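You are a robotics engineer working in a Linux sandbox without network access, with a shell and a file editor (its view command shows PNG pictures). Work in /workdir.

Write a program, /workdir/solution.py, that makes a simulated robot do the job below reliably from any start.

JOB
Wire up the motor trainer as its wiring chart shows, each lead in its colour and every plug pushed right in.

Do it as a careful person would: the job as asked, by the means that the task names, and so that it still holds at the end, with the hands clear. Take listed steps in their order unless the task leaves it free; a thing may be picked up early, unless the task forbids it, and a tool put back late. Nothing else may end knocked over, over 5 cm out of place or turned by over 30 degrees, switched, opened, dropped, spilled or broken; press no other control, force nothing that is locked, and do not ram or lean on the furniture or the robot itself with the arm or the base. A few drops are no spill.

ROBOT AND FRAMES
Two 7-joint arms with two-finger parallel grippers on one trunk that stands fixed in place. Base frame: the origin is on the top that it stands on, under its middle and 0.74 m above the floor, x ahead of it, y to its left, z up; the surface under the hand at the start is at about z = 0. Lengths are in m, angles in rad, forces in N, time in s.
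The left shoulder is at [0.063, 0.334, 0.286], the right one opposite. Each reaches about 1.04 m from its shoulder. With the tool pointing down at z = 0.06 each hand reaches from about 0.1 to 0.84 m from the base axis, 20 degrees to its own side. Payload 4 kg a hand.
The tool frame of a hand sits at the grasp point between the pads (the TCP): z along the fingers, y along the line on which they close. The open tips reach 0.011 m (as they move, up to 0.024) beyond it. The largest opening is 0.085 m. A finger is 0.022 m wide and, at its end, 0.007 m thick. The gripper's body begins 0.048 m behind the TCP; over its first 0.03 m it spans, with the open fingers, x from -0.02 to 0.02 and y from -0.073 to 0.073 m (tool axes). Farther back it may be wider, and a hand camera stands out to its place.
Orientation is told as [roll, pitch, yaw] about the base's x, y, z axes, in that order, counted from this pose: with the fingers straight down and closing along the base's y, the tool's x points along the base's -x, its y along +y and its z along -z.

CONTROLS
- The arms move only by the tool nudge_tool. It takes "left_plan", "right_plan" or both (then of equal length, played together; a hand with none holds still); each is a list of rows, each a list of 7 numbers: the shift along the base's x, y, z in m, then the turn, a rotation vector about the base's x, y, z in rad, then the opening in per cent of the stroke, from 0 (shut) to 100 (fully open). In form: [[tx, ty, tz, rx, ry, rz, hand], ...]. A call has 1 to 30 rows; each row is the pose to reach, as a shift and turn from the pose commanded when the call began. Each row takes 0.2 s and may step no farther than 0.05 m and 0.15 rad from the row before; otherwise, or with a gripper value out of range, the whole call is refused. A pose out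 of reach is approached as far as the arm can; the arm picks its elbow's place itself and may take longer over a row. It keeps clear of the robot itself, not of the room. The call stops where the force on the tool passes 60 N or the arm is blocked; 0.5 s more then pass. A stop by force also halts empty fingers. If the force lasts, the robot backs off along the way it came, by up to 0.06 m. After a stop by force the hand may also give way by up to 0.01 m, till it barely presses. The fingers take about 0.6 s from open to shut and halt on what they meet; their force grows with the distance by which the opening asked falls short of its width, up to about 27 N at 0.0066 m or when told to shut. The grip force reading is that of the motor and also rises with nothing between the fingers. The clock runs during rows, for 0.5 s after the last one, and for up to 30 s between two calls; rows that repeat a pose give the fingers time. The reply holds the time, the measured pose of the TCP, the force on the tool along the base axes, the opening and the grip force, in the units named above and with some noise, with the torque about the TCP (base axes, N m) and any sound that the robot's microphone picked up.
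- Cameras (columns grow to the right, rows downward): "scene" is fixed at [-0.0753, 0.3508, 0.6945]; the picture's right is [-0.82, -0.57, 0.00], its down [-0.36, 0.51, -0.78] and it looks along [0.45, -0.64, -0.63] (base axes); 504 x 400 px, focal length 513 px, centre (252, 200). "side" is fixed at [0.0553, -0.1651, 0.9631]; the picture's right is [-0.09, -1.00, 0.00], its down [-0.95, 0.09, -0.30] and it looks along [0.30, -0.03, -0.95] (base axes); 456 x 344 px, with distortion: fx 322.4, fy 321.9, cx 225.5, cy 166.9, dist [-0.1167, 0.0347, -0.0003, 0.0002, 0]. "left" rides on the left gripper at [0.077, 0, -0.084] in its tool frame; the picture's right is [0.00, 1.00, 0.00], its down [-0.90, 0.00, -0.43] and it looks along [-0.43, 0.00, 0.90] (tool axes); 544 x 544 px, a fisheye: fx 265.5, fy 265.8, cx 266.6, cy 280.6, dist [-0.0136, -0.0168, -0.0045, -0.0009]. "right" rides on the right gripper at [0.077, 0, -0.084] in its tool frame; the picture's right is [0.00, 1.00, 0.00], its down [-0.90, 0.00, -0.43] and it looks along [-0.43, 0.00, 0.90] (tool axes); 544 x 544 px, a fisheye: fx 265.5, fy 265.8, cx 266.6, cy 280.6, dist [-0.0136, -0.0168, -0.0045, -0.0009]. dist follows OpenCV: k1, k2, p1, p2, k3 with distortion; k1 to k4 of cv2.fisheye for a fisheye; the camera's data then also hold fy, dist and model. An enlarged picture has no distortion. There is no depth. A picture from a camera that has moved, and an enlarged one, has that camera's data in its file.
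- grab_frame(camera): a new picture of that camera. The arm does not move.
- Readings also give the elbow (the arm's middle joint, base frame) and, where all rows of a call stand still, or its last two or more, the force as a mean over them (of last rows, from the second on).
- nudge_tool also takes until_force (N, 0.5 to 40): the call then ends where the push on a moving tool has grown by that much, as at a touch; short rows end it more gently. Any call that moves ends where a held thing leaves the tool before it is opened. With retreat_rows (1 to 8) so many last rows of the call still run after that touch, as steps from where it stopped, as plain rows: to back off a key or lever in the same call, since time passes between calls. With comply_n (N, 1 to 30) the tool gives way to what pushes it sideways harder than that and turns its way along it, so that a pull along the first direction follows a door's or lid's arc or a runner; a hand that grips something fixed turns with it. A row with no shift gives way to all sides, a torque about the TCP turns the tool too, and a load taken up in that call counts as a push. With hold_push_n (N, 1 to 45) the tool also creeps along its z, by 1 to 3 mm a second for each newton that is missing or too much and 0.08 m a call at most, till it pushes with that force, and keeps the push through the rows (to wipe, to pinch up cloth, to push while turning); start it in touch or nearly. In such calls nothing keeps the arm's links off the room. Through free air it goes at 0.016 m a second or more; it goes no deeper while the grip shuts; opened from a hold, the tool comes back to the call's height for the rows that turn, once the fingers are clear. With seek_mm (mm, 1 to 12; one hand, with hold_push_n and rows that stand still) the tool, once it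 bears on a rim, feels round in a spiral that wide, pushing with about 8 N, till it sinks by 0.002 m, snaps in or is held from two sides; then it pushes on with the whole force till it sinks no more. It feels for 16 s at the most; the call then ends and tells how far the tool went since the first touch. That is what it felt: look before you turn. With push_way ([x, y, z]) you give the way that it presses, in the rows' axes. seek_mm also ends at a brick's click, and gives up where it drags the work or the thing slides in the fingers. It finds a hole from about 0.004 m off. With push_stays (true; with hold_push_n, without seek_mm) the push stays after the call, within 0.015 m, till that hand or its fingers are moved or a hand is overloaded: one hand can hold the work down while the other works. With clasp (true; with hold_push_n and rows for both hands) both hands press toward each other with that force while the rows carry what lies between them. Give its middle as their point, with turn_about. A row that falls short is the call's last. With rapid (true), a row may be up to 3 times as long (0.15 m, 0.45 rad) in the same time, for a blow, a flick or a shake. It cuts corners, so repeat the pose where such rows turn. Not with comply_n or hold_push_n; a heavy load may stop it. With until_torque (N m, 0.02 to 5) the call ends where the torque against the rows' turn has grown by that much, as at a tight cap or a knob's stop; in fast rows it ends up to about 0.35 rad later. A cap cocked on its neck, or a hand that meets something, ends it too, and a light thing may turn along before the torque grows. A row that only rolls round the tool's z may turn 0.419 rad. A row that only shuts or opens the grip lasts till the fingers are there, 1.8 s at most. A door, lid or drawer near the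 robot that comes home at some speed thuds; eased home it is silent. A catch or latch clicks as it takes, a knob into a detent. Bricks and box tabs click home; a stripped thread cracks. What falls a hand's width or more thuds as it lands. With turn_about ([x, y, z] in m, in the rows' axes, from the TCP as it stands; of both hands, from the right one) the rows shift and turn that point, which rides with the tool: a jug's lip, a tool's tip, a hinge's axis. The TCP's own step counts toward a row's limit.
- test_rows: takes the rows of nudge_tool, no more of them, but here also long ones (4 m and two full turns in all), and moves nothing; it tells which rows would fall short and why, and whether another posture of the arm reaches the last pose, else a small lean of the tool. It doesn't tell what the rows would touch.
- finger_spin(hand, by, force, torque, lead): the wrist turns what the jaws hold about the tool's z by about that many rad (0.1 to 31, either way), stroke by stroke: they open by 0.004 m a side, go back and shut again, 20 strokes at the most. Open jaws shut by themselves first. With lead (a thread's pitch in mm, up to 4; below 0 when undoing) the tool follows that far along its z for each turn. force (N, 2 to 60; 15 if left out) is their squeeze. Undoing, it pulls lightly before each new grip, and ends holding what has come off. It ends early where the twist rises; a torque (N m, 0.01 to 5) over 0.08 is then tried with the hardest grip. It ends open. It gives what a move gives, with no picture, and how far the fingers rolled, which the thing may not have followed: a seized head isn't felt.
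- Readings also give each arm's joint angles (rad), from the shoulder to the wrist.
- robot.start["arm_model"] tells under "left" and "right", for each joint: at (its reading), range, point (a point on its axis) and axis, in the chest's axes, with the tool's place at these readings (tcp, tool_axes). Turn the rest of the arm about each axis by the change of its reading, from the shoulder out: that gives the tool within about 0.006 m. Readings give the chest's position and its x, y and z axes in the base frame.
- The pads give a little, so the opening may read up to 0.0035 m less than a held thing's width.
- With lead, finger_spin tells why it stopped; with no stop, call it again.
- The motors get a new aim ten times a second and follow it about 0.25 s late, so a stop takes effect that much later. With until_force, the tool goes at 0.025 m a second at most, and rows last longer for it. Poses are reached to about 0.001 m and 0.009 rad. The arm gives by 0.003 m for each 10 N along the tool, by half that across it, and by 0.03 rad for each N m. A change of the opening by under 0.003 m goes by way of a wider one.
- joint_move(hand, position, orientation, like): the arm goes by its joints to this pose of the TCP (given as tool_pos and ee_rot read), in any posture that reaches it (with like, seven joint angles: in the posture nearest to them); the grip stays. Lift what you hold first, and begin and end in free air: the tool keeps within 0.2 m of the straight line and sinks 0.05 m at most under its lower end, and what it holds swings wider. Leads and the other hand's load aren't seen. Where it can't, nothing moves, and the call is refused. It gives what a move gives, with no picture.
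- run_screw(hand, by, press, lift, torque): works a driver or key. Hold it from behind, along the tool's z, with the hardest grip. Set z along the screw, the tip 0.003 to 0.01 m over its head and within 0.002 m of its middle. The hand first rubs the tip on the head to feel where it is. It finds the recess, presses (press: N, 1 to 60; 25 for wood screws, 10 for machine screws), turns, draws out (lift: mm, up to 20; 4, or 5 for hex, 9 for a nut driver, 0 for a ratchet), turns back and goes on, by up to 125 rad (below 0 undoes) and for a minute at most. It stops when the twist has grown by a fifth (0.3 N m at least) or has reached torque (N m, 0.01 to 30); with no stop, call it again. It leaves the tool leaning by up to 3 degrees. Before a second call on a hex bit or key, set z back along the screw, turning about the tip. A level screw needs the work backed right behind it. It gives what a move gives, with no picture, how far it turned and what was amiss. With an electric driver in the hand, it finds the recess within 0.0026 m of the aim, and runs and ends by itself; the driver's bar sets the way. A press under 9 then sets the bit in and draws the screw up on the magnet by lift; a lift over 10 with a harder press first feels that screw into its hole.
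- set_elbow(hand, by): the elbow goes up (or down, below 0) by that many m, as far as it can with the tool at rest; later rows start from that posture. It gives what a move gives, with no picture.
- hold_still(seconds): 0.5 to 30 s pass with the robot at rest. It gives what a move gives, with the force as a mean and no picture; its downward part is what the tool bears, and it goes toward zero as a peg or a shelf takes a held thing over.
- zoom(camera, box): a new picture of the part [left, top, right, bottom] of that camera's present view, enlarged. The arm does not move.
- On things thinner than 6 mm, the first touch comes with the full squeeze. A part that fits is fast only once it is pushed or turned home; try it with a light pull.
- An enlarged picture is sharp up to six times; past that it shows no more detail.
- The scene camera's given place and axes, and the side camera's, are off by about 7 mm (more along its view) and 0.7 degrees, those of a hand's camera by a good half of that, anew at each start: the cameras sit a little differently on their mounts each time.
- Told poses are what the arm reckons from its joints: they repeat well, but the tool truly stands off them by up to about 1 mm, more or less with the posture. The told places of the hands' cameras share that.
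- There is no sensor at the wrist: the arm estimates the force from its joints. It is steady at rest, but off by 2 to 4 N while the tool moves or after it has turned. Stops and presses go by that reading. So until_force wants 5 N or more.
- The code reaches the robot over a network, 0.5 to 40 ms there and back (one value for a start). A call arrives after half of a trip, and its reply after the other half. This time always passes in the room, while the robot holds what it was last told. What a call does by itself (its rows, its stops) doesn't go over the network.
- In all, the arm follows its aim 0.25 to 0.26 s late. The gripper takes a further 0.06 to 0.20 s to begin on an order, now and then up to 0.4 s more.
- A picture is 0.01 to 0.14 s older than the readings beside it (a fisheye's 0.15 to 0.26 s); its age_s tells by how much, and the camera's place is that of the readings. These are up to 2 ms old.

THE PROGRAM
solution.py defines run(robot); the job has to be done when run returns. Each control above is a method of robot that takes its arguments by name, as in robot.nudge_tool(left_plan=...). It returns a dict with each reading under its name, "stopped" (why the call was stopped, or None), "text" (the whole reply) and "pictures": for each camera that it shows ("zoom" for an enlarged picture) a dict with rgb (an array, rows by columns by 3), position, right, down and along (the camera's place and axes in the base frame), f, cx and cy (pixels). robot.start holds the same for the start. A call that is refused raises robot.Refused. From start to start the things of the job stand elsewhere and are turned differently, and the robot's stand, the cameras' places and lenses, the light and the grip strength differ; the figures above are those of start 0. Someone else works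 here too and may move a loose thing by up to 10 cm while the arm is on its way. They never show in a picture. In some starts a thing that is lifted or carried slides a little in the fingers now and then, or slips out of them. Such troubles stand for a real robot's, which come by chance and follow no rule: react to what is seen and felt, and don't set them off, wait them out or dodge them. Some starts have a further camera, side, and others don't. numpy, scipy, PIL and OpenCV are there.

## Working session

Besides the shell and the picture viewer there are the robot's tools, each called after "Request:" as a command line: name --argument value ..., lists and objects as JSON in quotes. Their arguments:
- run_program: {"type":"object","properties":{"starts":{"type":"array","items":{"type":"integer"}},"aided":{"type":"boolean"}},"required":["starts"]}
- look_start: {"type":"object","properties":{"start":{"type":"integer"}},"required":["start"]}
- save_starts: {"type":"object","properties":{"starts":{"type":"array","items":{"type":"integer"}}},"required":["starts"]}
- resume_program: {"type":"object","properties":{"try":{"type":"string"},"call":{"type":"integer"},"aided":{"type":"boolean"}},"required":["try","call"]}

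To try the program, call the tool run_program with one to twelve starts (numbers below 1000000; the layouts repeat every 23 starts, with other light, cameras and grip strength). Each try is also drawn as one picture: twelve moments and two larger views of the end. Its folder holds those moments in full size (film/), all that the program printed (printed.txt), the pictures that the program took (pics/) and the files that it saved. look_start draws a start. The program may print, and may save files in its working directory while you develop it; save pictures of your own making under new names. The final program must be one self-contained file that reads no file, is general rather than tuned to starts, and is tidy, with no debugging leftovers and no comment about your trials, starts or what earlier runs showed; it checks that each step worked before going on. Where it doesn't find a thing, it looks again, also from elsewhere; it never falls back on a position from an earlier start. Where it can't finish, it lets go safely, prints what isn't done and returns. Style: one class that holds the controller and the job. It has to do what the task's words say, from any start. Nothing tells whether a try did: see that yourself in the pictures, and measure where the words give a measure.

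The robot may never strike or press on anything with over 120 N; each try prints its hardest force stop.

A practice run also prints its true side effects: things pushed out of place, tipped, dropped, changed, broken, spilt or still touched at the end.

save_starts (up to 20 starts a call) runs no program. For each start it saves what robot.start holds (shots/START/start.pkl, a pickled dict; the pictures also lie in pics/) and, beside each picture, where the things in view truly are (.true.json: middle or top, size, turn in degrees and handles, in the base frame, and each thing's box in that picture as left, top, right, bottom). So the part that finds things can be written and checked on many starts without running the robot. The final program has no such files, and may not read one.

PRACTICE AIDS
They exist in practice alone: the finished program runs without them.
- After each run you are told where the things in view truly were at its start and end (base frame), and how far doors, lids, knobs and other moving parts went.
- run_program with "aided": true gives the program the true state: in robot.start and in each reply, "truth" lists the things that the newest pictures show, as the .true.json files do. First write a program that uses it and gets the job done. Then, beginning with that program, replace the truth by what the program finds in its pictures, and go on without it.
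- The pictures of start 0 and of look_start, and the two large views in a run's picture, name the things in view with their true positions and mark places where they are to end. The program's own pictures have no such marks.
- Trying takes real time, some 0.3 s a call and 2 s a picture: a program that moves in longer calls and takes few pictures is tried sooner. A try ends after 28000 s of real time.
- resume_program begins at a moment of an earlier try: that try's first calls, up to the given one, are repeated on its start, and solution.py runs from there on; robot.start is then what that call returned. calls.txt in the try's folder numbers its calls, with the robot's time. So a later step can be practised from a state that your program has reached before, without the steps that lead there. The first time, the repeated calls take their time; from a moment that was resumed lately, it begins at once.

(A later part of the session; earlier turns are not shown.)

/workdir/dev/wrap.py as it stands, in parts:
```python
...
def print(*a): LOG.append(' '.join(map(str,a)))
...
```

View /workdir/v/a.png

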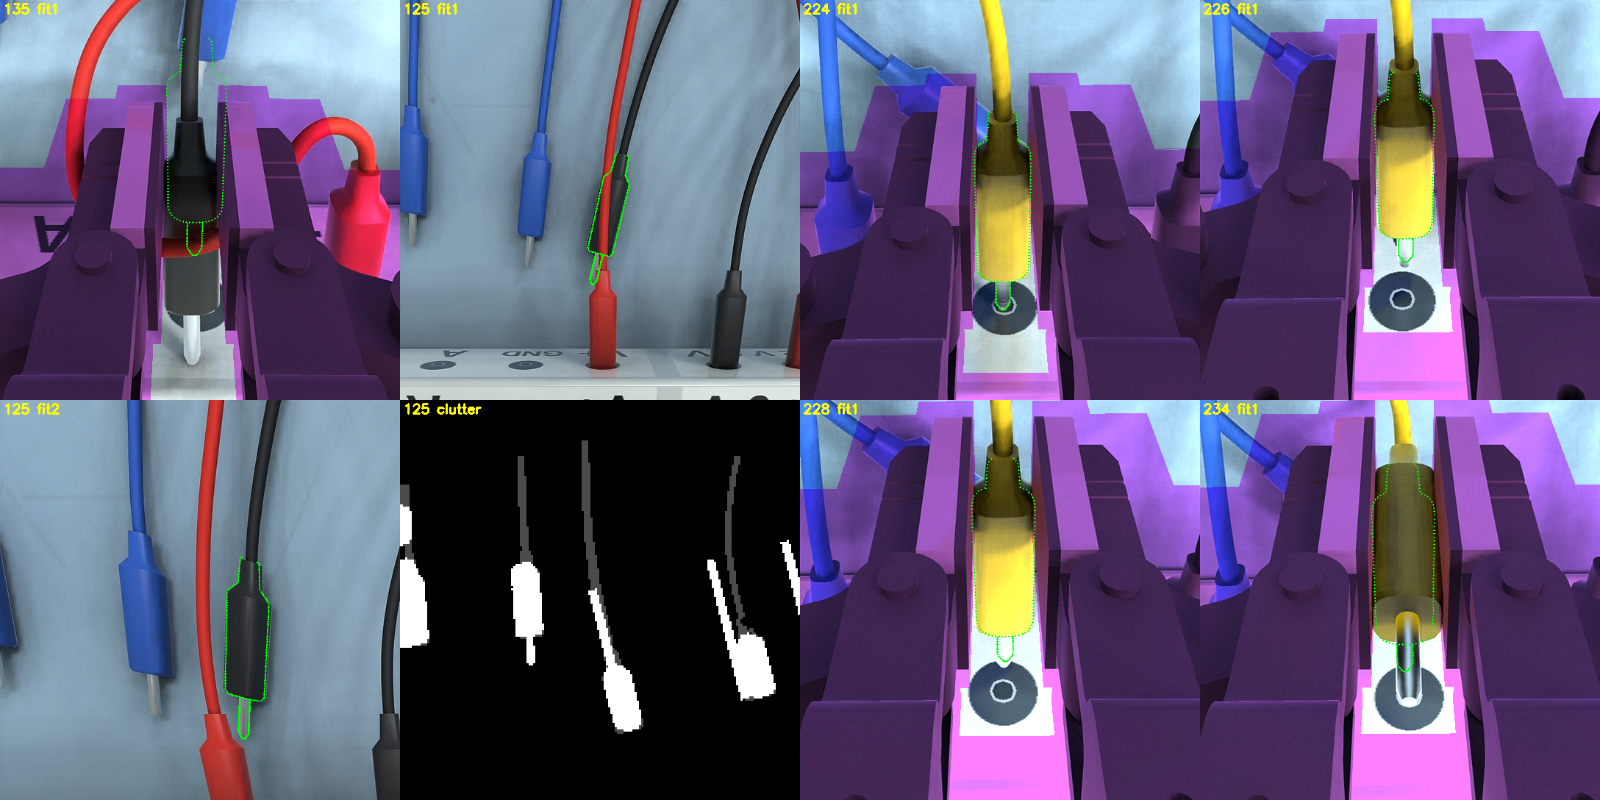

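```bash
cd /workdir && python3 - <<'E'
import glob,re,numpy as np
tot=0
for run in sorted(glob.glob('runs/01[68]_*')+glob.glob('runs/02[123567]_*')):
    try: L=open(run+'/log.txt').read().split('\n')
    except: continue
    for i,l in enumerate(L):
        m=re.match(r'  lineup hole (\[.*?\]) grip (\[.*?\]) -> (\[.*?\]) turn (\[.*?\])',l)
        if not m: continue
        tot+=1
        h,a,b,t=(np.array(eval(x)) for x in m.groups())
        nxt=' '.join(L[i+1:i+4])
        ok='snap' in L[i+2] 
        if np.linalg.norm(a-b)>4 or np.linalg.norm(t)>4 or not ok or abs(b[0])>15 or abs(b[1])>0.8:
            sc=re.search(r'held (\w+) score (\S+)',L[i-1]).groups()
            print(run[5:8],run[14:],int(run[14:])%23,sc,a.tolist(),b.tolist(),t.tolist(),'OK' if ok else ('seek' if 'seek' in nxt else 'second'), 'snap' if (not ok and 'snap' in L[i+3]) else '')
print(tot)
E
```

```text
016 1003 14 ('blue', '0.87') [-4.0, -0.0, 20.0] [-4.0, 1.1, 20.3] [-0.0, -1.8, -0.0] OK 
016 1003 14 ('blue', '0.80') [-3.9, -0.0, 19.5] [-4.3, 1.8, 19.5] [0.0, 1.2, -1.3] OK 
016 1003 14 ('red', '0.85') [-3.8, -0.0, 20.0] [-3.4, 1.1, 20.0] [-0.0, 0.1, -0.2] OK 
016 1003 14 ('red', '0.88') [-4.2, 0.0, 19.6] [-5.8, 1.5, 19.5] [-0.0, 0.2, 0.0] OK 
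016 1003 14 ('black', '0.78') [-4.1, -0.0, 19.7] [-4.6, 1.2, 20.1] [-0.0, -0.1, -0.3] OK 
016 1003 14 ('black', '0.74') [-4.1, -0.0, 19.8] [-4.4, 1.5, 19.5] [-0.0, -0.8, -0.6] OK 
016 1003 14 ('yellow', '0.88') [-3.7, -0.0, 20.4] [-3.6, 1.2, 20.6] [-0.0, -0.3, -0.2] OK 
016 1003 14 ('yellow', '0.87') [-4.4, -0.0, 21.5] [-6.9, 1.3, 21.7] [-0.0, -0.5, -0.2] OK 
016 14142 20 ('red', '0.84') [-3.9, -0.0, 19.7] [-3.4, 1.2, 19.9] [0.0, 0.1, -0.0] OK 
016 14142 20 ('red', '0.86') [-4.0, -0.0, 19.6] [-4.4, 0.9, 19.3] [-0.0, -0.0, 0.0] OK 
016 14142 20 ('blue', '0.82') [-4.4, 0.0, 20.8] [-5.8, 1.3, 21.4] [0.0, -2.9, 0.2] OK 
016 14142 20 ('blue', '0.81') [-3.7, -0.0, 20.4] [-2.9, 2.0, 20.5] [0.0, 0.6, -1.2] OK 
016 14142 20 ('black', '0.82') [-3.8, 0.0, 22.2] [-4.7, 1.4, 22.6] [-0.0, 0.0, 0.0] OK 
016 14142 20 ('black', '0.76') [-4.1, -0.0, 20.2] [-3.5, 1.7, 20.3] [0.0, 0.2, -0.2] OK 
016 14142 20 ('yellow', '0.91') [-3.8, 0.0, 20.0] [-4.4, 1.7, 20.5] [0.0, -0.3, -0.1] OK 
016 14142 20 ('yellow', '0.89') [-3.9, 0.0, 22.1] [-6.3, 1.3, 22.0] [-0.0, -0.3, -0.2] OK 
016 299792 10 ('blue', '0.86') [-4.2, -0.0, 20.4] [-4.3, 1.0, 20.9] [0.0, 0.2, -0.1] OK 
016 299792 10 ('red', '0.87') [-3.7, -0.0, 20.4] [-3.5, 1.0, 20.4] [-0.0, -0.1, -0.1] OK 
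016 299792 10 ('red', '0.87') [-3.6, 0.0, 20.6] [-3.6, 0.9, 20.4] [-0.0, -0.3, -0.2] OK 
016 299792 10 ('blue', '0.88') [-4.6, 0.0, 19.9] [-5.9, 0.9, 20.3] [0.0, -0.2, 0.0] OK 
016 299792 10 ('black', '0.90') [-4.4, 0.0, 17.2] [-3.8, 1.7, 20.6] [0.0, 1.9, -0.6] OK 
016 5150 21 ('black', '0.62') [-4.1, -0.0, 16.3] [-4.1, -0.9, 18.4] [-0.1, 1.7, 0.8] seek snap
016 60221 7 ('blue', '0.86') [-4.1, -0.0, 19.6] [-4.0, 1.0, 20.0] [-0.0, 0.0, -0.1] OK 
016 60221 7 ('blue', '0.89') [-3.9, 0.0, 20.0] [-5.0, 0.9, 19.7] [-0.0, 0.2, 0.2] OK 
016 60221 7 ('red', '0.83') [-3.7, -0.0, 19.7] [-4.1, 1.3, 19.6] [0.0, -0.3, 0.1] OK 
016 60221 7 ('red', '0.80') [-4.2, -0.0, 19.7] [-4.1, 1.7, 19.5] [-0.0, -0.3, -1.2] OK 
016 60221 7 ('yellow', '0.86') [-3.8, -0.0, 19.9] [-5.8, 1.3, 20.2] [0.0, -1.7, 0.1] OK 
016 60221 7 ('yellow', '0.88') [-4.1, -0.0, 22.0] [-6.0, 1.0, 21.7] [-0.0, 0.2, -0.0] OK 
016 60221 7 ('black', '0.82') [-3.9, -0.0, 21.8] [-4.3, 1.2, 22.2] [0.0, -0.3, -0.3] OK 
016 602214 5 ('yellow', '0.85') [-4.2, -0.0, 20.1] [-4.7, 0.9, 20.4] [-0.0, -0.1, 0.1] OK 
016 602214 5 ('black', '0.79') [-1.1, -0.0, 22.3] [-0.6, 0.9, 22.2] [-0.0, 0.2, 0.1] OK 
016 731945 16 ('yellow', '0.78') [-4.3, -0.0, 22.1] [-5.3, 1.0, 21.2] [-0.0, -4.3, -1.2] OK 
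018 10309 5 ('black', '0.83') [-9.7, 0.0, 25.7] [-10.3, 1.6, 26.2] [-0.1, -1.0, -0.5] seek 
018 10309 5 ('black', '0.78') [-10.3, 1.6, 26.2] [-10.2, 1.8, 26.9] [-0.0, 0.7, -0.1] OK 
018 110742 20 ('red', '0.84') [-4.5, 0.0, 19.6] [-4.4, 1.1, 19.4] [-0.0, 0.2, 0.2] OK 
018 110742 20 ('red', '0.85') [-4.0, -0.0, 20.5] [-5.5, 1.0, 19.4] [0.0, -1.4, 0.0] OK 
018 110742 20 ('blue', '0.78') [-3.9, 0.0, 19.5] [-4.1, 1.2, 19.8] [0.0, 0.6, -0.1] OK 
018 110742 20 ('blue', '0.84') [-3.6, -0.0, 19.5] [-3.2, 1.8, 19.3] [0.0, -0.1, -1.3] OK 
018 110742 20 ('black', '0.73') [-4.0, 0.0, 22.2] [-4.9, 1.1, 21.8] [0.0, 0.2, -0.3] OK 
018 110742 20 ('black', '0.77') [-4.2, -0.0, 19.6] [-4.0, 1.6, 19.2] [0.0, 0.5, -1.0] OK 
018 110742 20 ('yellow', '0.86') [-4.1, -0.0, 20.1] [-5.0, 0.9, 20.2] [-0.0, 0.0, -0.2] OK 
018 110742 20 ('yellow', '0.84') [-4.1, -0.0, 22.2] [-6.1, 1.2, 22.1] [-0.1, 0.0, -0.6] OK 
018 193275 6 ('blue', '0.89') [-4.0, -0.0, 19.9] [-4.5, 1.5, 20.4] [0.0, -0.3, 0.4] OK 
018 193275 6 ('blue', '0.65') [-4.4, -0.0, 20.3] [-4.6, 2.2, 20.4] [0.0, 0.6, -1.1] OK 
018 193275 6 ('yellow', '0.84') [-3.7, -0.0, 19.9] [-4.3, 1.0, 19.9] [0.0, 0.2, 0.0] OK 
018 242866 9 ('black', '0.72') [-3.7, -0.0, 22.1] [-8.7, 0.3, 22.0] [-0.0, -1.2, -0.3] OK 
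018 276757 21 ('red', '0.90') [-4.5, 0.0, 20.5] [-5.1, 1.6, 20.7] [-0.0, -1.0, -0.2] OK 
018 276757 21 ('red', '0.90') [-4.3, -0.0, 19.7] [-7.4, 1.6, 20.3] [0.0, -1.1, 0.0] OK 
018 276757 21 ('black', '0.83') [-4.2, 0.0, 19.9] [-4.9, 1.8, 20.2] [-0.0, -0.9, -0.1] OK 
018 276757 21 ('black', '0.77') [-3.9, 0.0, 20.1] [-3.6, 1.6, 19.7] [-0.0, -0.6, -0.4] OK 
018 276757 21 ('blue', '0.89') [-4.0, -0.0, 19.8] [-5.0, 1.8, 20.4] [0.0, -0.4, 0.1] OK 
018 276757 21 ('blue', '0.72') [-4.2, -0.0, 19.9] [-4.7, 2.0, 19.6] [-0.0, -0.4, -0.2] OK 
018 276757 21 ('yellow', '0.91') [-4.0, 0.0, 19.9] [-4.4, 1.9, 20.1] [-0.0, -0.5, -0.3] OK 
018 276757 21 ('yellow', '0.89') [-3.3, -0.0, 22.3] [-6.4, 2.0, 22.7] [-0.0, -0.6, -0.1] OK 
018 589319 13 ('red', '0.87') [-4.1, 0.0, 19.8] [-4.7, 1.1, 19.7] [-0.0, -1.0, -0.0] OK 
018 589319 13 ('red', '0.81') [-3.7, -0.0, 20.3] [-3.9, 1.9, 20.2] [-0.0, -0.6, -1.2] OK 
018 589319 13 ('black', '0.75') [-3.8, 0.0, 19.7] [-4.4, 1.6, 20.5] [0.0, -1.0, 0.0] OK 
018 589319 13 ('black', '0.74') [-3.9, -0.0, 16.4] [-3.2, 1.5, 21.9] [0.0, 3.1, 0.1] OK 
018 589319 13 ('blue', '0.87') [-4.3, -0.0, 20.2] [-4.9, 1.0, 20.2] [0.0, 0.0, -0.0] OK 
018 589319 13 ('blue', '0.82') [-4.0, -0.0, 20.1] [-3.9, 1.7, 19.9] [-0.0, -0.4, -1.2] OK 
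018 589319 13 ('yellow', '0.89') [-4.1, -0.0, 21.9] [-4.2, 1.3, 22.0] [-0.0, 0.2, 0.1] OK 
018 589319 13 ('yellow', '0.92') [-4.1, -0.0, 20.0] [-6.6, 1.4, 20.0] [0.0, -1.5, 0.1] OK 
018 672808 12 ('red', '0.86') [-3.9, -0.0, 20.0] [-4.0, 1.1, 19.9] [0.0, 0.1, 0.0] OK 
018 672808 12 ('blue', '0.85') [-4.2, 0.0, 19.5] [-4.8, 1.0, 19.6] [-0.0, -0.1, 0.1] OK 
018 672808 12 ('blue', '0.80') [-3.9, -0.0, 19.8] [-4.1, 1.2, 19.3] [-0.0, -0.3, -0.1] OK 
018 672808 12 ('black', '0.80') [-3.9, 0.0, 21.8] [-3.6, 1.1, 21.7] [0.0, -0.2, 0.0] OK 
018 672808 12 ('red', '0.86') [-3.5, -0.0, 19.6] [-3.7, 0.9, 18.8] [-0.0, 0.3, 0.1] OK 
018 672808 12 ('black', '0.80') [-3.8, -0.0, 19.3] [-3.9, 1.0, 19.3] [0.0, -0.4, 0.1] OK 
018 672808 12 ('yellow', '0.87') [-3.8, -0.0, 20.0] [-5.8, 1.3, 20.3] [0.0, -0.3, 0.2] OK 
018 933718 10 ('blue', '0.83') [-4.4, 0.0, 20.4] [-4.6, 1.3, 20.5] [-0.0, -0.3, -0.2] OK 
018 933718 10 ('red', '0.85') [-4.1, 0.0, 20.2] [-3.4, 1.1, 19.7] [-0.0, -0.7, -0.1] OK 
018 933718 10 ('black', '0.81') [-12.6, 0.0, 22.2] [-13.4, 1.5, 22.5] [-0.0, -0.1, -0.5] OK 
018 933718 10 ('red', '0.84') [-4.0, -0.0, 20.1] [-3.1, 1.4, 19.6] [-0.0, 0.5, 0.0] OK 
018 933718 10 ('black', '0.78') [-3.8, -0.0, 20.2] [-2.9, 1.7, 20.3] [-0.0, -0.9, -0.1] OK 
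018 933718 10 ('blue', '0.84') [-3.9, -0.0, 22.2] [-5.7, 1.6, 22.4] [-0.1, -1.1, -0.4] OK 
021 252304 17 ('blue', '0.87') [-4.0, -0.0, 19.8] [-4.5, 1.1, 20.0] [0.0, -0.2, 0.0] OK 
021 252304 17 ('red', '0.85') [-4.4, 0.0, 20.1] [-4.6, 1.0, 19.1] [0.0, -2.5, 0.1] OK 
021 252304 17 ('red', '0.85') [-4.2, 0.0, 19.9] [-5.7, 1.1, 19.9] [-0.0, -0.3, -0.0] OK 
021 252304 17 ('black', '0.79') [-3.8, 0.0, 22.1] [-4.5, 1.2, 22.3] [0.0, -1.1, 0.0] OK 
021 252304 17 ('black', '0.78') [-3.7, -0.0, 20.2] [-3.6, 1.2, 20.2] [0.0, 0.3, -0.2] OK 
021 253231 1 ('blue', '0.85') [-3.9, 0.0, 19.7] [-4.7, 1.0, 19.8] [-0.0, -1.3, -0.3] OK 
021 253231 1 ('blue', '0.77') [-4.2, -0.0, 20.2] [-4.8, 1.6, 20.5] [-0.0, -1.0, -1.1] OK 
021 253231 1 ('red', '0.86') [-3.9, -0.0, 20.4] [-3.6, 1.0, 20.1] [0.0, 0.2, -0.2] OK 
021 253231 1 ('red', '0.88') [-4.4, 0.0, 20.1] [-5.8, 1.0, 19.4] [-0.0, 0.1, -0.2] OK 
021 253231 1 ('black', '0.69') [-4.1, 0.0, 17.0] [-3.9, 1.0, 20.8] [0.1, 3.4, -0.7] OK 
021 253231 1 ('yellow', '0.86') [-3.5, -0.0, 22.2] [-4.3, 1.1, 22.4] [-0.1, -0.4, -0.9] OK 
021 302082 0 ('yellow', '0.91') [-4.1, -0.0, 20.3] [-3.9, 2.0, 20.6] [-0.0, -0.3, -0.6] OK 
021 302082 0 ('yellow', '0.91') [-4.1, -0.0, 19.9] [-6.6, 1.9, 20.2] [-0.0, -0.6, -0.3] OK 
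021 310968 8 ('black', '0.69') [-3.9, -0.0, 16.7] [-3.5, 0.3, 21.4] [0.0, 3.9, 0.1] OK 
021 310968 8 ('yellow', '0.86') [-4.0, 0.0, 19.8] [-5.4, 0.9, 20.0] [0.0, 0.9, -0.3] OK 
021 327085 2 ('blue', '0.84') [-3.9, -0.0, 20.3] [-4.8, 1.3, 20.5] [-0.0, -0.4, -0.3] OK 
021 327085 2 ('blue', '0.79') [-4.2, -0.0, 19.9] [-4.8, 1.6, 20.3] [0.0, 1.2, -1.2] OK 
021 327085 2 ('red', '0.87') [-3.7, 0.0, 20.0] [-3.7, 0.9, 19.8] [-0.0, -0.2, -0.5] OK 
021 327085 2 ('red', '0.83') [-4.2, -0.0, 20.4] [-4.3, 1.6, 20.3] [-0.0, -1.0, -1.0] OK 
021 327085 2 ('black', '0.74') [-3.9, 0.0, 19.9] [-3.9, 1.0, 20.3] [-0.0, -0.2, -0.3] OK 
021 327085 2 ('black', '0.61') [-3.9, -0.0, 20.0] [-3.2, 0.9, 20.0] [-0.0, -0.4, -0.0] OK 
021 327085 2 ('yellow', '0.87') [-4.2, 0.0, 19.8] [-5.3, 1.2, 20.0] [-0.0, -0.2, -0.2] OK 
021 327085 2 ('yellow', '0.88') [-4.1, 0.0, 22.4] [-5.9, 0.9, 22.2] [-0.1, -0.4, -0.5] OK 
021 438364 7 ('blue', '0.86') [-4.4, -0.0, 19.6] [-3.7, 0.9, 19.6] [-0.0, -0.7, -0.2] OK 
021 438364 7 ('blue', '0.94') [-4.2, 0.0, 19.9] [-5.3, 1.1, 20.5] [0.0, -0.9, 0.3] OK 
021 438364 7 ('black', '0.78') [-13.3, -0.0, 21.9] [-13.3, 0.9, 21.8] [0.0, -0.1, -0.2] OK 
021 438364 7 ('black', '0.75') [-3.9, 0.0, 22.2] [-4.1, 1.2, 22.5] [-0.0, -0.0, -0.8] OK 
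021 438364 7 ('yellow', '0.86') [-4.0, -0.0, 19.6] [-5.5, 0.9, 19.6] [0.0, -0.4, 0.3] OK 
021 438364 7 ('yellow', '0.93') [-4.4, -0.0, 21.8] [-7.2, 1.2, 22.1] [0.0, -2.3, 0.0] second snap
021 475079 14 ('blue', '0.90') [-4.2, 0.0, 19.9] [-4.5, 1.4, 20.4] [-0.0, -0.1, -0.1] OK 
021 475079 14 ('blue', '0.81') [-3.9, 0.0, 19.9] [-4.3, 2.1, 20.0] [0.0, -0.2, -1.4] OK 
021 475079 14 ('red', '0.91') [-4.3, -0.0, 19.4] [-3.8, 1.5, 19.9] [0.0, -0.1, 0.2] OK 
021 475079 14 ('red', '0.89') [-3.7, 0.0, 20.0] [-5.5, 1.6, 20.4] [0.0, -0.7, 0.2] OK 
021 475079 14 ('black', '0.73') [-3.5, -0.0, 19.6] [-4.7, 1.6, 20.3] [0.0, 0.1, -0.4] OK 
021 475079 14 ('black', '0.72') [-4.1, 0.0, 19.8] [-3.8, 1.8, 19.7] [-0.0, -0.4, -0.1] OK 
021 475079 14 ('yellow', '0.88') [-3.9, -0.0, 20.2] [-3.6, 1.3, 20.5] [-0.0, 0.1, -0.0] OK 
021 475079 14 ('yellow', '0.91') [-4.0, 0.0, 21.7] [-6.6, 1.4, 21.6] [-0.0, 0.3, -0.1] OK 
021 815090 16 ('red', '0.92') [-3.6, -0.0, 20.5] [-3.3, 1.5, 20.5] [0.0, -1.3, 0.0] OK 
021 815090 16 ('red', '0.76') [-3.9, 0.0, 20.0] [-3.7, 1.9, 19.9] [0.0, -1.2, 0.0] OK 
021 815090 16 ('black', '0.73') [-4.1, -0.0, 20.2] [-5.3, 1.9, 20.7] [-0.0, -0.4, -0.5] OK 
021 815090 16 ('black', '0.69') [-4.2, -0.0, 20.1] [-3.4, 1.5, 19.9] [-0.0, -1.3, -0.0] OK 
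021 815090 16 ('yellow', '0.90') [-4.3, -0.0, 20.4] [-5.0, 1.7, 20.4] [0.0, -0.7, 0.1] OK 
021 815090 16 ('blue', '0.90') [-3.9, -0.0, 20.1] [-5.2, 2.0, 20.5] [-0.0, -0.7, -0.4] OK 
021 815090 16 ('blue', '0.76') [-4.6, -0.0, 19.7] [-4.3, 2.2, 19.4] [-0.0, -0.5, -1.1] OK 
021 815090 16 ('yellow', '0.77') [-4.1, -0.0, 22.0] [-3.6, 2.2, 20.7] [-0.0, -4.1, -1.7] OK 
021 945472 11 ('black', '0.58') [-4.1, -0.0, 17.1] [-3.5, -0.7, 20.0] [-0.0, 4.5, 0.3] OK 
022 267785 19 ('black', '0.72') [-4.2, -0.0, 22.0] [-4.7, 1.1, 22.2] [0.0, 1.0, -0.3] OK 
022 267785 19 ('black', '0.74') [-4.2, -0.0, 16.5] [-4.1, 1.2, 20.2] [0.0, 3.3, -0.2] OK 
022 388463 16 ('red', '0.90') [-4.3, 0.0, 20.1] [-4.4, 1.9, 20.4] [0.0, -0.2, 0.3] OK 
022 388463 16 ('red', '0.81') [-3.7, 0.0, 19.8] [-3.1, 1.6, 19.6] [-0.0, -0.3, -0.1] OK 
022 388463 16 ('yellow', '0.89') [-4.0, 0.0, 20.4] [-4.5, 1.8, 20.9] [0.0, -2.2, 0.3] OK 
022 388463 16 ('blue', '0.90') [-3.6, -0.0, 19.7] [-5.4, 2.0, 20.1] [0.0, -0.5, -0.2] OK 
022 388463 16 ('blue', '0.70') [-3.6, 0.0, 20.1] [-4.7, 2.5, 20.0] [-0.0, -1.9, -1.4] OK 
022 388463 16 ('yellow', '0.71') [-4.3, 0.0, 22.1] [-3.4, 2.4, 22.2] [-0.0, -2.4, -1.0] OK 
022 388463 16 ('black', '0.71') [-3.8, 0.0, 19.8] [-4.9, 2.0, 20.5] [-0.0, -0.4, -0.0] OK 
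022 388463 16 ('black', '0.80') [-3.9, 0.0, 16.7] [-2.2, 1.8, 23.1] [0.0, 3.1, -0.8] OK 
022 541384 10 ('blue', '0.85') [-4.0, 0.0, 20.2] [-4.4, 0.9, 20.4] [-0.0, -0.3, -0.1] OK 
022 541384 10 ('black', '0.73') [-4.0, -0.0, 19.4] [-4.7, 1.1, 19.5] [-0.0, -0.9, -0.2] OK 
022 541384 10 ('yellow', '0.91') [-4.2, 0.0, 23.5] [-4.1, 1.2, 24.3] [0.0, -0.2, -0.1] OK 
022 541384 10 ('yellow', '0.93') [-4.6, 0.0, 21.0] [-5.6, 1.0, 20.8] [-0.1, -0.3, 0.8] OK 
022 554258 4 ('blue', '0.81') [-3.9, 0.0, 19.8] [-4.0, 1.3, 20.0] [-0.0, -0.5, -0.1] OK 
022 554258 4 ('blue', '0.84') [-4.6, -0.0, 20.0] [-6.7, 1.2, 19.7] [-0.0, -1.4, -0.1] OK 
022 554258 4 ('red', '0.84') [-4.3, -0.0, 19.9] [-5.0, 1.3, 19.9] [0.0, -1.1, 0.1] OK 
022 554258 4 ('red', '0.86') [-3.7, -0.0, 20.9] [-4.8, 1.0, 20.8] [0.0, -1.8, 0.1] OK 
022 554258 4 ('black', '0.78') [-4.3, 0.0, 19.9] [-4.5, 1.2, 20.1] [-0.0, -1.3, -0.3] OK 
022 554258 4 ('black', '0.86') [-4.1, 0.0, 16.9] [-3.6, 1.2, 20.0] [0.0, 3.3, -0.4] OK 
022 554258 4 ('yellow', '0.88') [-3.8, 0.0, 20.1] [-4.7, 1.2, 20.1] [0.0, -0.2, -0.3] OK 
022 714581 17 ('black', '0.69') [-3.9, 0.0, 16.9] [-2.9, 0.9, 19.8] [0.1, 5.2, -1.7] OK 
022 829924 15 ('red', '0.87') [-3.7, -0.0, 20.6] [-3.7, 1.1, 20.4] [0.0, -0.0, 0.0] OK 
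022 829924 15 ('blue', '0.89') [-4.3, 0.0, 20.3] [-5.0, 1.4, 20.8] [-0.0, -0.7, -0.1] OK 
022 829924 15 ('blue', '0.77') [-3.9, 0.0, 20.2] [-3.8, 1.9, 20.1] [-0.0, 0.3, -1.3] OK 
022 829924 15 ('yellow', '0.85') [-4.8, -0.0, 20.3] [-4.8, 1.2, 20.2] [-0.0, -0.3, -0.0] OK 
022 829924 15 ('yellow', '0.88') [-3.6, -0.0, 19.6] [-5.2, 1.4, 20.2] [-0.0, -2.2, -0.1] OK 
022 829924 15 ('red', '0.87') [-3.3, 0.0, 22.6] [-1.7, 1.1, 22.4] [0.0, -1.0, 0.0] OK 
022 829924 15 ('black', '0.77') [-3.7, -0.0, 22.3] [-4.7, 1.1, 22.6] [0.0, 1.0, -0.3] OK 
022 829924 15 ('black', '0.66') [-3.6, -0.0, 16.9] [-2.8, 1.1, 21.7] [0.1, 4.2, -0.8] OK 
022 88212 7 ('blue', '0.92') [-4.0, 0.0, 19.8] [-3.9, 1.7, 19.8] [-0.0, -1.9, -0.2] OK 
022 88212 7 ('blue', '0.89') [-4.2, -0.0, 20.1] [-5.8, 1.8, 20.7] [0.0, -1.3, 0.0] OK 
022 88212 7 ('red', '0.93') [-4.2, -0.0, 20.5] [-3.6, 1.7, 20.7] [-0.0, -2.4, -0.1] OK 
022 88212 7 ('black', '0.90') [-12.6, 0.0, 20.2] [-12.9, 1.7, 22.9] [0.0, 2.2, -0.0] OK 
022 88212 7 ('red', '0.86') [-4.5, -0.0, 19.8] [-4.1, 1.5, 19.3] [0.0, 0.2, -0.2] OK 
022 88212 7 ('black', '0.72') [-3.9, -0.0, 21.9] [-3.8, 1.9, 22.3] [-0.0, -1.4, -0.4] OK 
022 88212 7 ('yellow', '0.91') [-4.2, -0.0, 20.3] [-4.7, 1.8, 21.2] [0.0, -0.4, 0.1] OK 
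022 88212 7 ('yellow', '0.88') [-4.1, -0.0, 22.3] [-7.3, 2.0, 22.6] [-0.1, -0.6, -0.7] OK 
023 181706 6 ('blue', '0.76') [-3.8, -0.0, 19.9] [-4.1, 0.9, 19.6] [0.0, -0.2, -0.2] OK 
023 181706 6 ('black', '0.77') [-4.0, 0.0, 22.4] [-4.5, 1.0, 22.4] [0.0, -0.0, -0.4] OK 
023 298529 12 ('black', '0.56') [-6.1, 0.0, 30.1] [-7.7, 1.6, 30.5] [-0.3, -0.5, -1.0] OK 
023 373243 22 ('yellow', '0.91') [-4.2, 0.0, 20.3] [-5.3, 1.5, 20.8] [0.0, -0.5, 0.2] OK 
023 373243 22 ('yellow', '0.87') [-4.2, -0.0, 19.8] [-4.5, 1.3, 20.0] [0.0, -0.6, 0.2] OK 
023 373243 22 ('blue', '0.85') [-3.9, 0.0, 22.3] [-4.6, 1.2, 22.5] [-0.0, 0.4, 0.1] OK 
023 373243 22 ('blue', '0.78') [-3.8, -0.0, 19.7] [-2.8, 2.0, 19.7] [0.0, 0.3, -1.4] OK 
023 373243 22 ('red', '0.91') [-3.8, -0.0, 19.7] [-4.7, 1.4, 20.0] [0.0, -0.1, -0.1] OK 
023 373243 22 ('red', '0.86') [-4.0, -0.0, 19.7] [-4.4, 1.0, 19.7] [-0.0, 0.8, 0.3] OK 
023 373243 22 ('black', '0.78') [-3.6, 0.0, 20.4] [-4.0, 1.6, 20.8] [-0.0, -1.1, -0.4] OK 
023 373243 22 ('black', '0.80') [-3.9, -0.0, 19.7] [-3.6, 1.5, 19.5] [-0.0, -0.4, -0.3] OK 
023 569597 2 ('black', '0.74') [-3.7, -0.0, 20.0] [-4.7, 1.1, 19.8] [-0.0, -2.3, -0.4] second snap
023 72737 11 ('black', '0.66') [-4.1, -0.0, 16.7] [-3.0, -0.0, 20.6] [0.0, 4.6, 0.0] OK 
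023 824015 17 ('blue', '0.86') [-4.1, 0.0, 20.0] [-4.6, 1.1, 20.2] [0.0, -1.2, 0.1] OK 
023 824015 17 ('blue', '0.71') [-4.3, 0.0, 20.0] [-4.1, 2.0, 20.0] [0.0, 0.7, -1.3] OK 
023 824015 17 ('red', '0.85') [-4.0, -0.0, 20.1] [-4.0, 1.1, 19.9] [0.0, 0.1, -0.0] OK 
023 824015 17 ('black', '0.78') [-4.0, -0.0, 22.4] [-4.7, 1.4, 22.9] [-0.0, -1.0, -0.2] OK 
023 824015 17 ('black', '0.58') [-4.1, -0.0, 16.5] [-3.7, 0.9, 21.5] [0.0, 3.4, -0.0] OK 
025 120153 1 ('blue', '0.92') [-3.7, -0.0, 20.1] [-4.6, 1.5, 20.8] [-0.0, -0.4, -0.2] OK 
025 120153 1 ('blue', '0.78') [-4.2, 0.0, 20.8] [-4.8, 2.4, 20.6] [-0.0, -0.2, -1.9] seek snap
025 120153 1 ('red', '0.86') [-4.0, 0.0, 19.9] [-4.6, 1.3, 20.1] [-0.0, 0.2, 0.1] OK 
025 120153 1 ('red', '0.90') [-4.3, 0.0, 19.7] [-5.8, 1.4, 20.2] [0.0, -0.1, 0.0] OK 
025 120153 1 ('black', '0.85') [-3.8, -0.0, 21.6] [-4.8, 1.9, 22.4] [-0.0, -1.3, -0.5] OK 
025 120153 1 ('black', '0.78') [-3.9, -0.0, 19.8] [-3.4, 1.3, 19.5] [-0.0, -0.2, -0.3] OK 
025 120153 1 ('yellow', '0.92') [-3.8, 0.0, 19.8] [-4.8, 1.5, 20.3] [-0.0, -0.4, -0.4] OK 
025 120153 1 ('yellow', '0.91') [-3.4, -0.0, 22.9] [-6.0, 1.6, 23.2] [-0.1, -0.8, -0.6] OK 
025 141100 18 ('blue', '0.83') [-4.3, -0.0, 19.9] [-4.2, 1.4, 20.0] [-0.0, 0.2, 0.0] OK 
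025 141100 18 ('blue', '0.71') [-4.2, -0.0, 19.6] [-4.2, 2.3, 19.6] [0.0, 0.3, -1.5] OK 
025 141100 18 ('yellow', '0.83') [-4.4, 0.0, 20.4] [-4.7, 1.3, 20.4] [0.0, 0.7, -0.3] OK 
025 141100 18 ('yellow', '0.89') [-3.7, -0.0, 19.4] [-5.3, 1.8, 19.6] [-0.0, -0.8, -0.4] OK 
025 141100 18 ('red', '0.86') [-3.8, -0.0, 20.0] [-3.8, 1.3, 19.9] [0.0, 0.2, -0.1] OK 
025 141100 18 ('black', '0.82') [-4.0, 0.0, 20.0] [-4.3, 1.5, 20.2] [-0.0, -0.5, -0.6] OK 
025 141100 18 ('black', '0.73') [-3.9, -0.0, 20.2] [-3.8, 1.5, 19.9] [-0.0, -0.4, -0.3] OK 
025 141100 18 ('red', '0.83') [-3.7, -0.0, 20.4] [-3.9, 1.6, 19.7] [-0.0, -0.4, -0.3] OK 
025 226688 0 ('blue', '0.84') [-4.0, -0.0, 20.6] [-3.9, 1.0, 20.7] [0.0, -0.7, 0.2] OK 
025 226688 0 ('blue', '0.86') [-4.8, -0.0, 19.9] [-4.8, 1.3, 19.9] [-0.0, -0.6, -0.0] OK 
025 226688 0 ('red', '0.90') [-3.8, -0.0, 19.6] [-3.2, 1.3, 19.3] [0.0, 0.1, -0.2] OK 
025 226688 0 ('black', '0.81') [-1.0, 0.0, 21.8] [-0.0, 1.1, 21.6] [-0.0, -0.0, -0.2] OK 
025 226688 0 ('red', '0.87') [-3.8, -0.0, 19.6] [-3.6, 1.2, 19.2] [-0.0, -0.7, -0.1] OK 
025 226688 0 ('black', '0.66') [-4.0, 0.0, 19.8] [-3.3, 0.9, 19.5] [-0.0, -0.6, -0.4] OK 
025 245767 12 ('red', '0.86') [-4.1, -0.0, 19.8] [-3.8, 1.1, 19.6] [0.0, 0.2, -0.0] OK 
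025 245767 12 ('blue', '0.86') [-4.2, 0.0, 19.6] [-4.2, 1.0, 19.9] [0.0, -0.3, 0.0] OK 
025 245767 12 ('blue', '0.79') [-4.1, -0.0, 19.9] [-3.9, 1.2, 19.8] [-0.0, -0.4, -0.3] OK 
025 245767 12 ('black', '0.88') [-0.9, -0.0, 22.3] [-0.5, 1.3, 22.7] [-0.0, -0.3, -0.4] OK 
025 245767 12 ('red', '0.80') [-4.6, 0.0, 19.8] [-4.1, 1.1, 19.5] [-0.0, 0.1, -0.1] OK 
025 245767 12 ('black', '0.76') [-4.6, -0.0, 19.7] [-4.7, 1.3, 19.9] [-0.0, -0.9, -0.3] OK 
025 245767 12 ('yellow', '0.86') [-4.5, 0.0, 19.9] [-7.0, 1.0, 20.2] [-0.0, -1.1, -0.2] OK 
025 463797 2 ('blue', '0.86') [-4.1, 0.0, 20.4] [-4.8, 0.9, 20.8] [-0.0, -0.2, 0.0] OK 
025 463797 2 ('blue', '0.76') [-3.5, -0.0, 19.9] [-3.9, 1.4, 20.3] [-0.0, -0.3, -0.7] OK 
025 463797 2 ('red', '0.85') [-4.1, -0.0, 19.5] [-3.7, 1.2, 19.5] [0.0, -0.4, 0.2] OK 
025 463797 2 ('red', '0.80') [-3.9, -0.0, 19.7] [-3.6, 1.0, 19.4] [-0.0, -0.6, -0.1] OK 
025 463797 2 ('black', '0.77') [-3.9, 0.0, 20.0] [-4.3, 0.9, 20.3] [-0.0, -0.0, -0.1] OK 
025 463797 2 ('black', '0.60') [-4.0, 0.0, 16.7] [-2.9, 0.8, 19.6] [0.0, 4.7, -0.0] OK 
025 463797 2 ('yellow', '0.86') [-4.5, -0.0, 19.8] [-5.7, 0.9, 19.9] [0.0, -0.1, -0.1] OK 
025 463797 2 ('yellow', '0.86') [-4.2, 0.0, 21.9] [-5.8, 0.9, 21.6] [0.0, 0.2, 0.2] OK 
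025 468514 4 ('blue', '0.85') [-4.0, 0.0, 19.8] [-4.4, 1.7, 19.8] [-0.0, -0.0, -0.2] OK 
025 468514 4 ('blue', '0.92') [-3.5, 0.0, 20.2] [-5.8, 1.9, 20.9] [-0.0, -1.6, -0.3] OK 
025 468514 4 ('red', '0.83') [-4.2, -0.0, 20.1] [-4.6, 1.5, 20.0] [-0.0, 0.3, 0.1] OK 
025 468514 4 ('red', '0.84') [-4.3, -0.0, 20.4] [-6.3, 1.9, 20.7] [-0.0, -1.9, -0.1] OK 
025 468514 4 ('black', '0.72') [-3.5, 0.0, 19.4] [-4.3, 2.2, 20.0] [-0.0, -1.2, -0.5] OK 
025 468514 4 ('black', '0.85') [-3.9, 0.0, 17.2] [-3.2, 2.1, 20.3] [0.1, 1.4, -1.0] OK 
025 468514 4 ('yellow', '0.80') [-3.4, 0.0, 20.2] [-4.7, 2.0, 20.1] [-0.0, -0.9, -0.1] OK 
025 468514 4 ('yellow', '0.91') [-3.7, -0.0, 19.8] [-6.2, 1.8, 20.4] [-0.0, -1.5, -0.2] OK 
025 479813 10 ('black', '0.74') [-4.1, 0.0, 22.0] [-2.4, 0.9, 21.9] [-0.0, -0.6, -0.1] OK 
025 731520 5 ('blue', '0.85') [-3.7, 0.0, 20.2] [-3.9, 0.9, 20.3] [0.0, -0.1, 0.1] OK 
025 731520 5 ('blue', '0.86') [-3.6, -0.0, 20.0] [-4.9, 1.1, 20.2] [-0.0, 0.1, -0.0] OK 
025 731520 5 ('yellow', '0.85') [-4.0, -0.0, 19.9] [-4.1, 0.9, 19.8] [0.0, -0.2, 0.1] OK 
025 731520 5 ('yellow', '0.84') [-4.5, -0.0, 20.0] [-6.7, 1.0, 20.0] [-0.0, 0.6, 0.1] OK 
025 731520 5 ('red', '0.86') [-3.9, 0.0, 19.9] [-4.0, 1.2, 19.9] [-0.0, -0.3, -0.1] OK 
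025 731520 5 ('black', '0.84') [-0.7, -0.0, 22.2] [-0.6, 0.9, 22.1] [0.0, 0.4, -0.2] OK 
025 731520 5 ('red', '0.86') [-3.7, -0.0, 20.0] [-3.3, 1.3, 19.3] [-0.0, -0.9, -0.2] OK 
025 75482 19 ('yellow', '0.86') [-4.0, -0.0, 18.1] [-3.9, -0.2, 19.2] [0.0, 0.9, 0.3] second snap
025 947100 6 ('blue', '0.86') [-3.8, 0.0, 19.9] [-4.3, 0.9, 20.0] [-0.0, -0.2, 0.1] OK 
025 947100 6 ('yellow', '0.85') [-3.9, -0.0, 19.8] [-4.3, 0.9, 19.7] [0.0, -0.2, 0.0] OK 
025 947100 6 ('yellow', '0.88') [-3.6, 0.0, 19.9] [-4.4, 1.0, 20.2] [0.0, 0.1, 0.1] OK 
025 947100 6 ('red', '0.87') [-4.3, -0.0, 20.5] [-3.7, 1.1, 20.3] [0.0, -0.6, 0.2] OK 
025 947100 6 ('black', '0.76') [-4.3, -0.0, 21.7] [-4.7, 1.2, 22.2] [0.0, 0.1, -0.2] OK 
025 947100 6 ('black', '0.75') [-4.4, 0.0, 19.9] [-4.0, 1.0, 19.8] [0.0, -0.6, 0.1] OK 
025 947100 6 ('red', '0.85') [-4.3, -0.0, 19.6] [-3.8, 1.1, 19.4] [0.0, 0.1, -0.1] OK 
026 108542 5 ('yellow', '0.90') [-4.0, -0.0, 21.8] [-4.5, 1.0, 21.3] [-0.1, -0.4, -0.7] OK 
026 108542 5 ('black', '0.84') [-0.7, 0.0, 21.9] [-0.5, 1.1, 22.2] [0.0, 0.5, -0.3] OK 
026 108542 5 ('red', '0.85') [-3.8, -0.0, 19.6] [-4.0, 0.9, 18.6] [0.0, -0.5, -0.1] OK 
026 108542 5 ('black', '0.81') [-13.2, 0.0, 25.3] [-13.6, 0.9, 25.5] [-0.2, -0.7, -1.3] seek 
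026 215745 5 ('black', '0.83') [-12.7, -0.0, 26.5] [-14.8, 1.3, 27.3] [-0.0, -0.0, -0.1] OK 
026 328614 13 ('black', '0.70') [-3.9, -0.0, 20.2] [-4.1, 1.0, 20.2] [-0.0, -0.1, -0.1] OK 
026 332248 13 ('red', '0.90') [-4.0, -0.0, 19.8] [-4.1, 1.9, 19.9] [0.0, -2.6, 0.0] OK 
026 332248 13 ('red', '0.90') [-4.2, -0.0, 20.0] [-4.5, 1.8, 19.7] [0.0, -0.5, -0.5] OK 
026 332248 13 ('black', '0.72') [-4.2, 0.0, 19.9] [-4.9, 1.9, 20.5] [-0.0, -0.2, -0.1] OK 
026 332248 13 ('black', '0.76') [-3.8, -0.0, 16.5] [-3.1, 1.4, 22.0] [0.0, 3.4, -0.1] OK 
026 332248 13 ('blue', '0.89') [-3.9, -0.0, 20.4] [-5.1, 1.5, 20.7] [-0.0, -0.3, -0.1] OK 
026 332248 13 ('blue', '0.74') [-3.8, 0.0, 19.6] [-3.6, 2.0, 19.4] [0.0, 0.2, -1.4] OK 
026 332248 13 ('yellow', '0.93') [-3.9, 0.0, 22.4] [-5.0, 1.5, 22.8] [-0.0, -0.5, -0.2] OK 
026 332248 13 ('yellow', '0.90') [-4.3, -0.0, 19.8] [-6.7, 2.0, 20.2] [-0.0, -0.5, -0.0] OK 
026 742371 0 ('blue', '0.87') [-2.9, -0.0, 21.3] [-3.9, 1.2, 21.7] [-0.0, -0.1, -0.4] OK 
026 742371 0 ('red', '0.86') [-3.5, 0.0, 19.6] [-3.6, 1.0, 19.3] [0.0, 0.8, -0.1] OK 
026 742371 0 ('black', '0.64') [-4.1, 0.0, 19.9] [-4.5, 1.0, 19.7] [-0.0, -0.1, -0.3] OK 
026 843008 12 ('yellow', '0.86') [-3.9, -0.0, 20.3] [-4.4, 0.9, 20.3] [0.0, 0.2, -0.2] OK 
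027 196429 9 ('black', '0.74') [-3.9, -0.0, 21.9] [-16.0, 0.1, 21.4] [-0.0, 1.2, 0.4] OK 
027 196429 9 ('yellow', '0.89') [-10.2, -0.0, 22.3] [-24.3, 0.2, 22.9] [0.0, 5.4, -0.7] seek 
027 242265 6 ('blue', '0.87') [-3.6, -0.0, 20.2] [-4.5, 1.6, 20.4] [0.0, -0.0, 0.3] OK 
027 242265 6 ('blue', '0.70') [-4.4, -0.0, 20.2] [-4.6, 1.7, 20.1] [0.0, -0.8, 0.1] OK 
027 242265 6 ('yellow', '0.86') [-3.4, 0.0, 20.5] [-4.7, 1.2, 20.4] [-0.0, -0.1, 0.3] OK 
027 463629 18 ('blue', '0.86') [-4.2, 0.0, 20.0] [-4.2, 1.0, 20.5] [-0.0, -0.5, -0.3] OK 
027 463629 18 ('blue', '0.81') [-3.9, 0.0, 20.2] [-4.0, 1.5, 20.2] [0.0, 0.5, -1.4] OK 
027 463629 18 ('red', '0.86') [-3.7, -0.0, 20.2] [-3.2, 0.9, 20.0] [0.0, 0.2, -0.1] OK 
738
```

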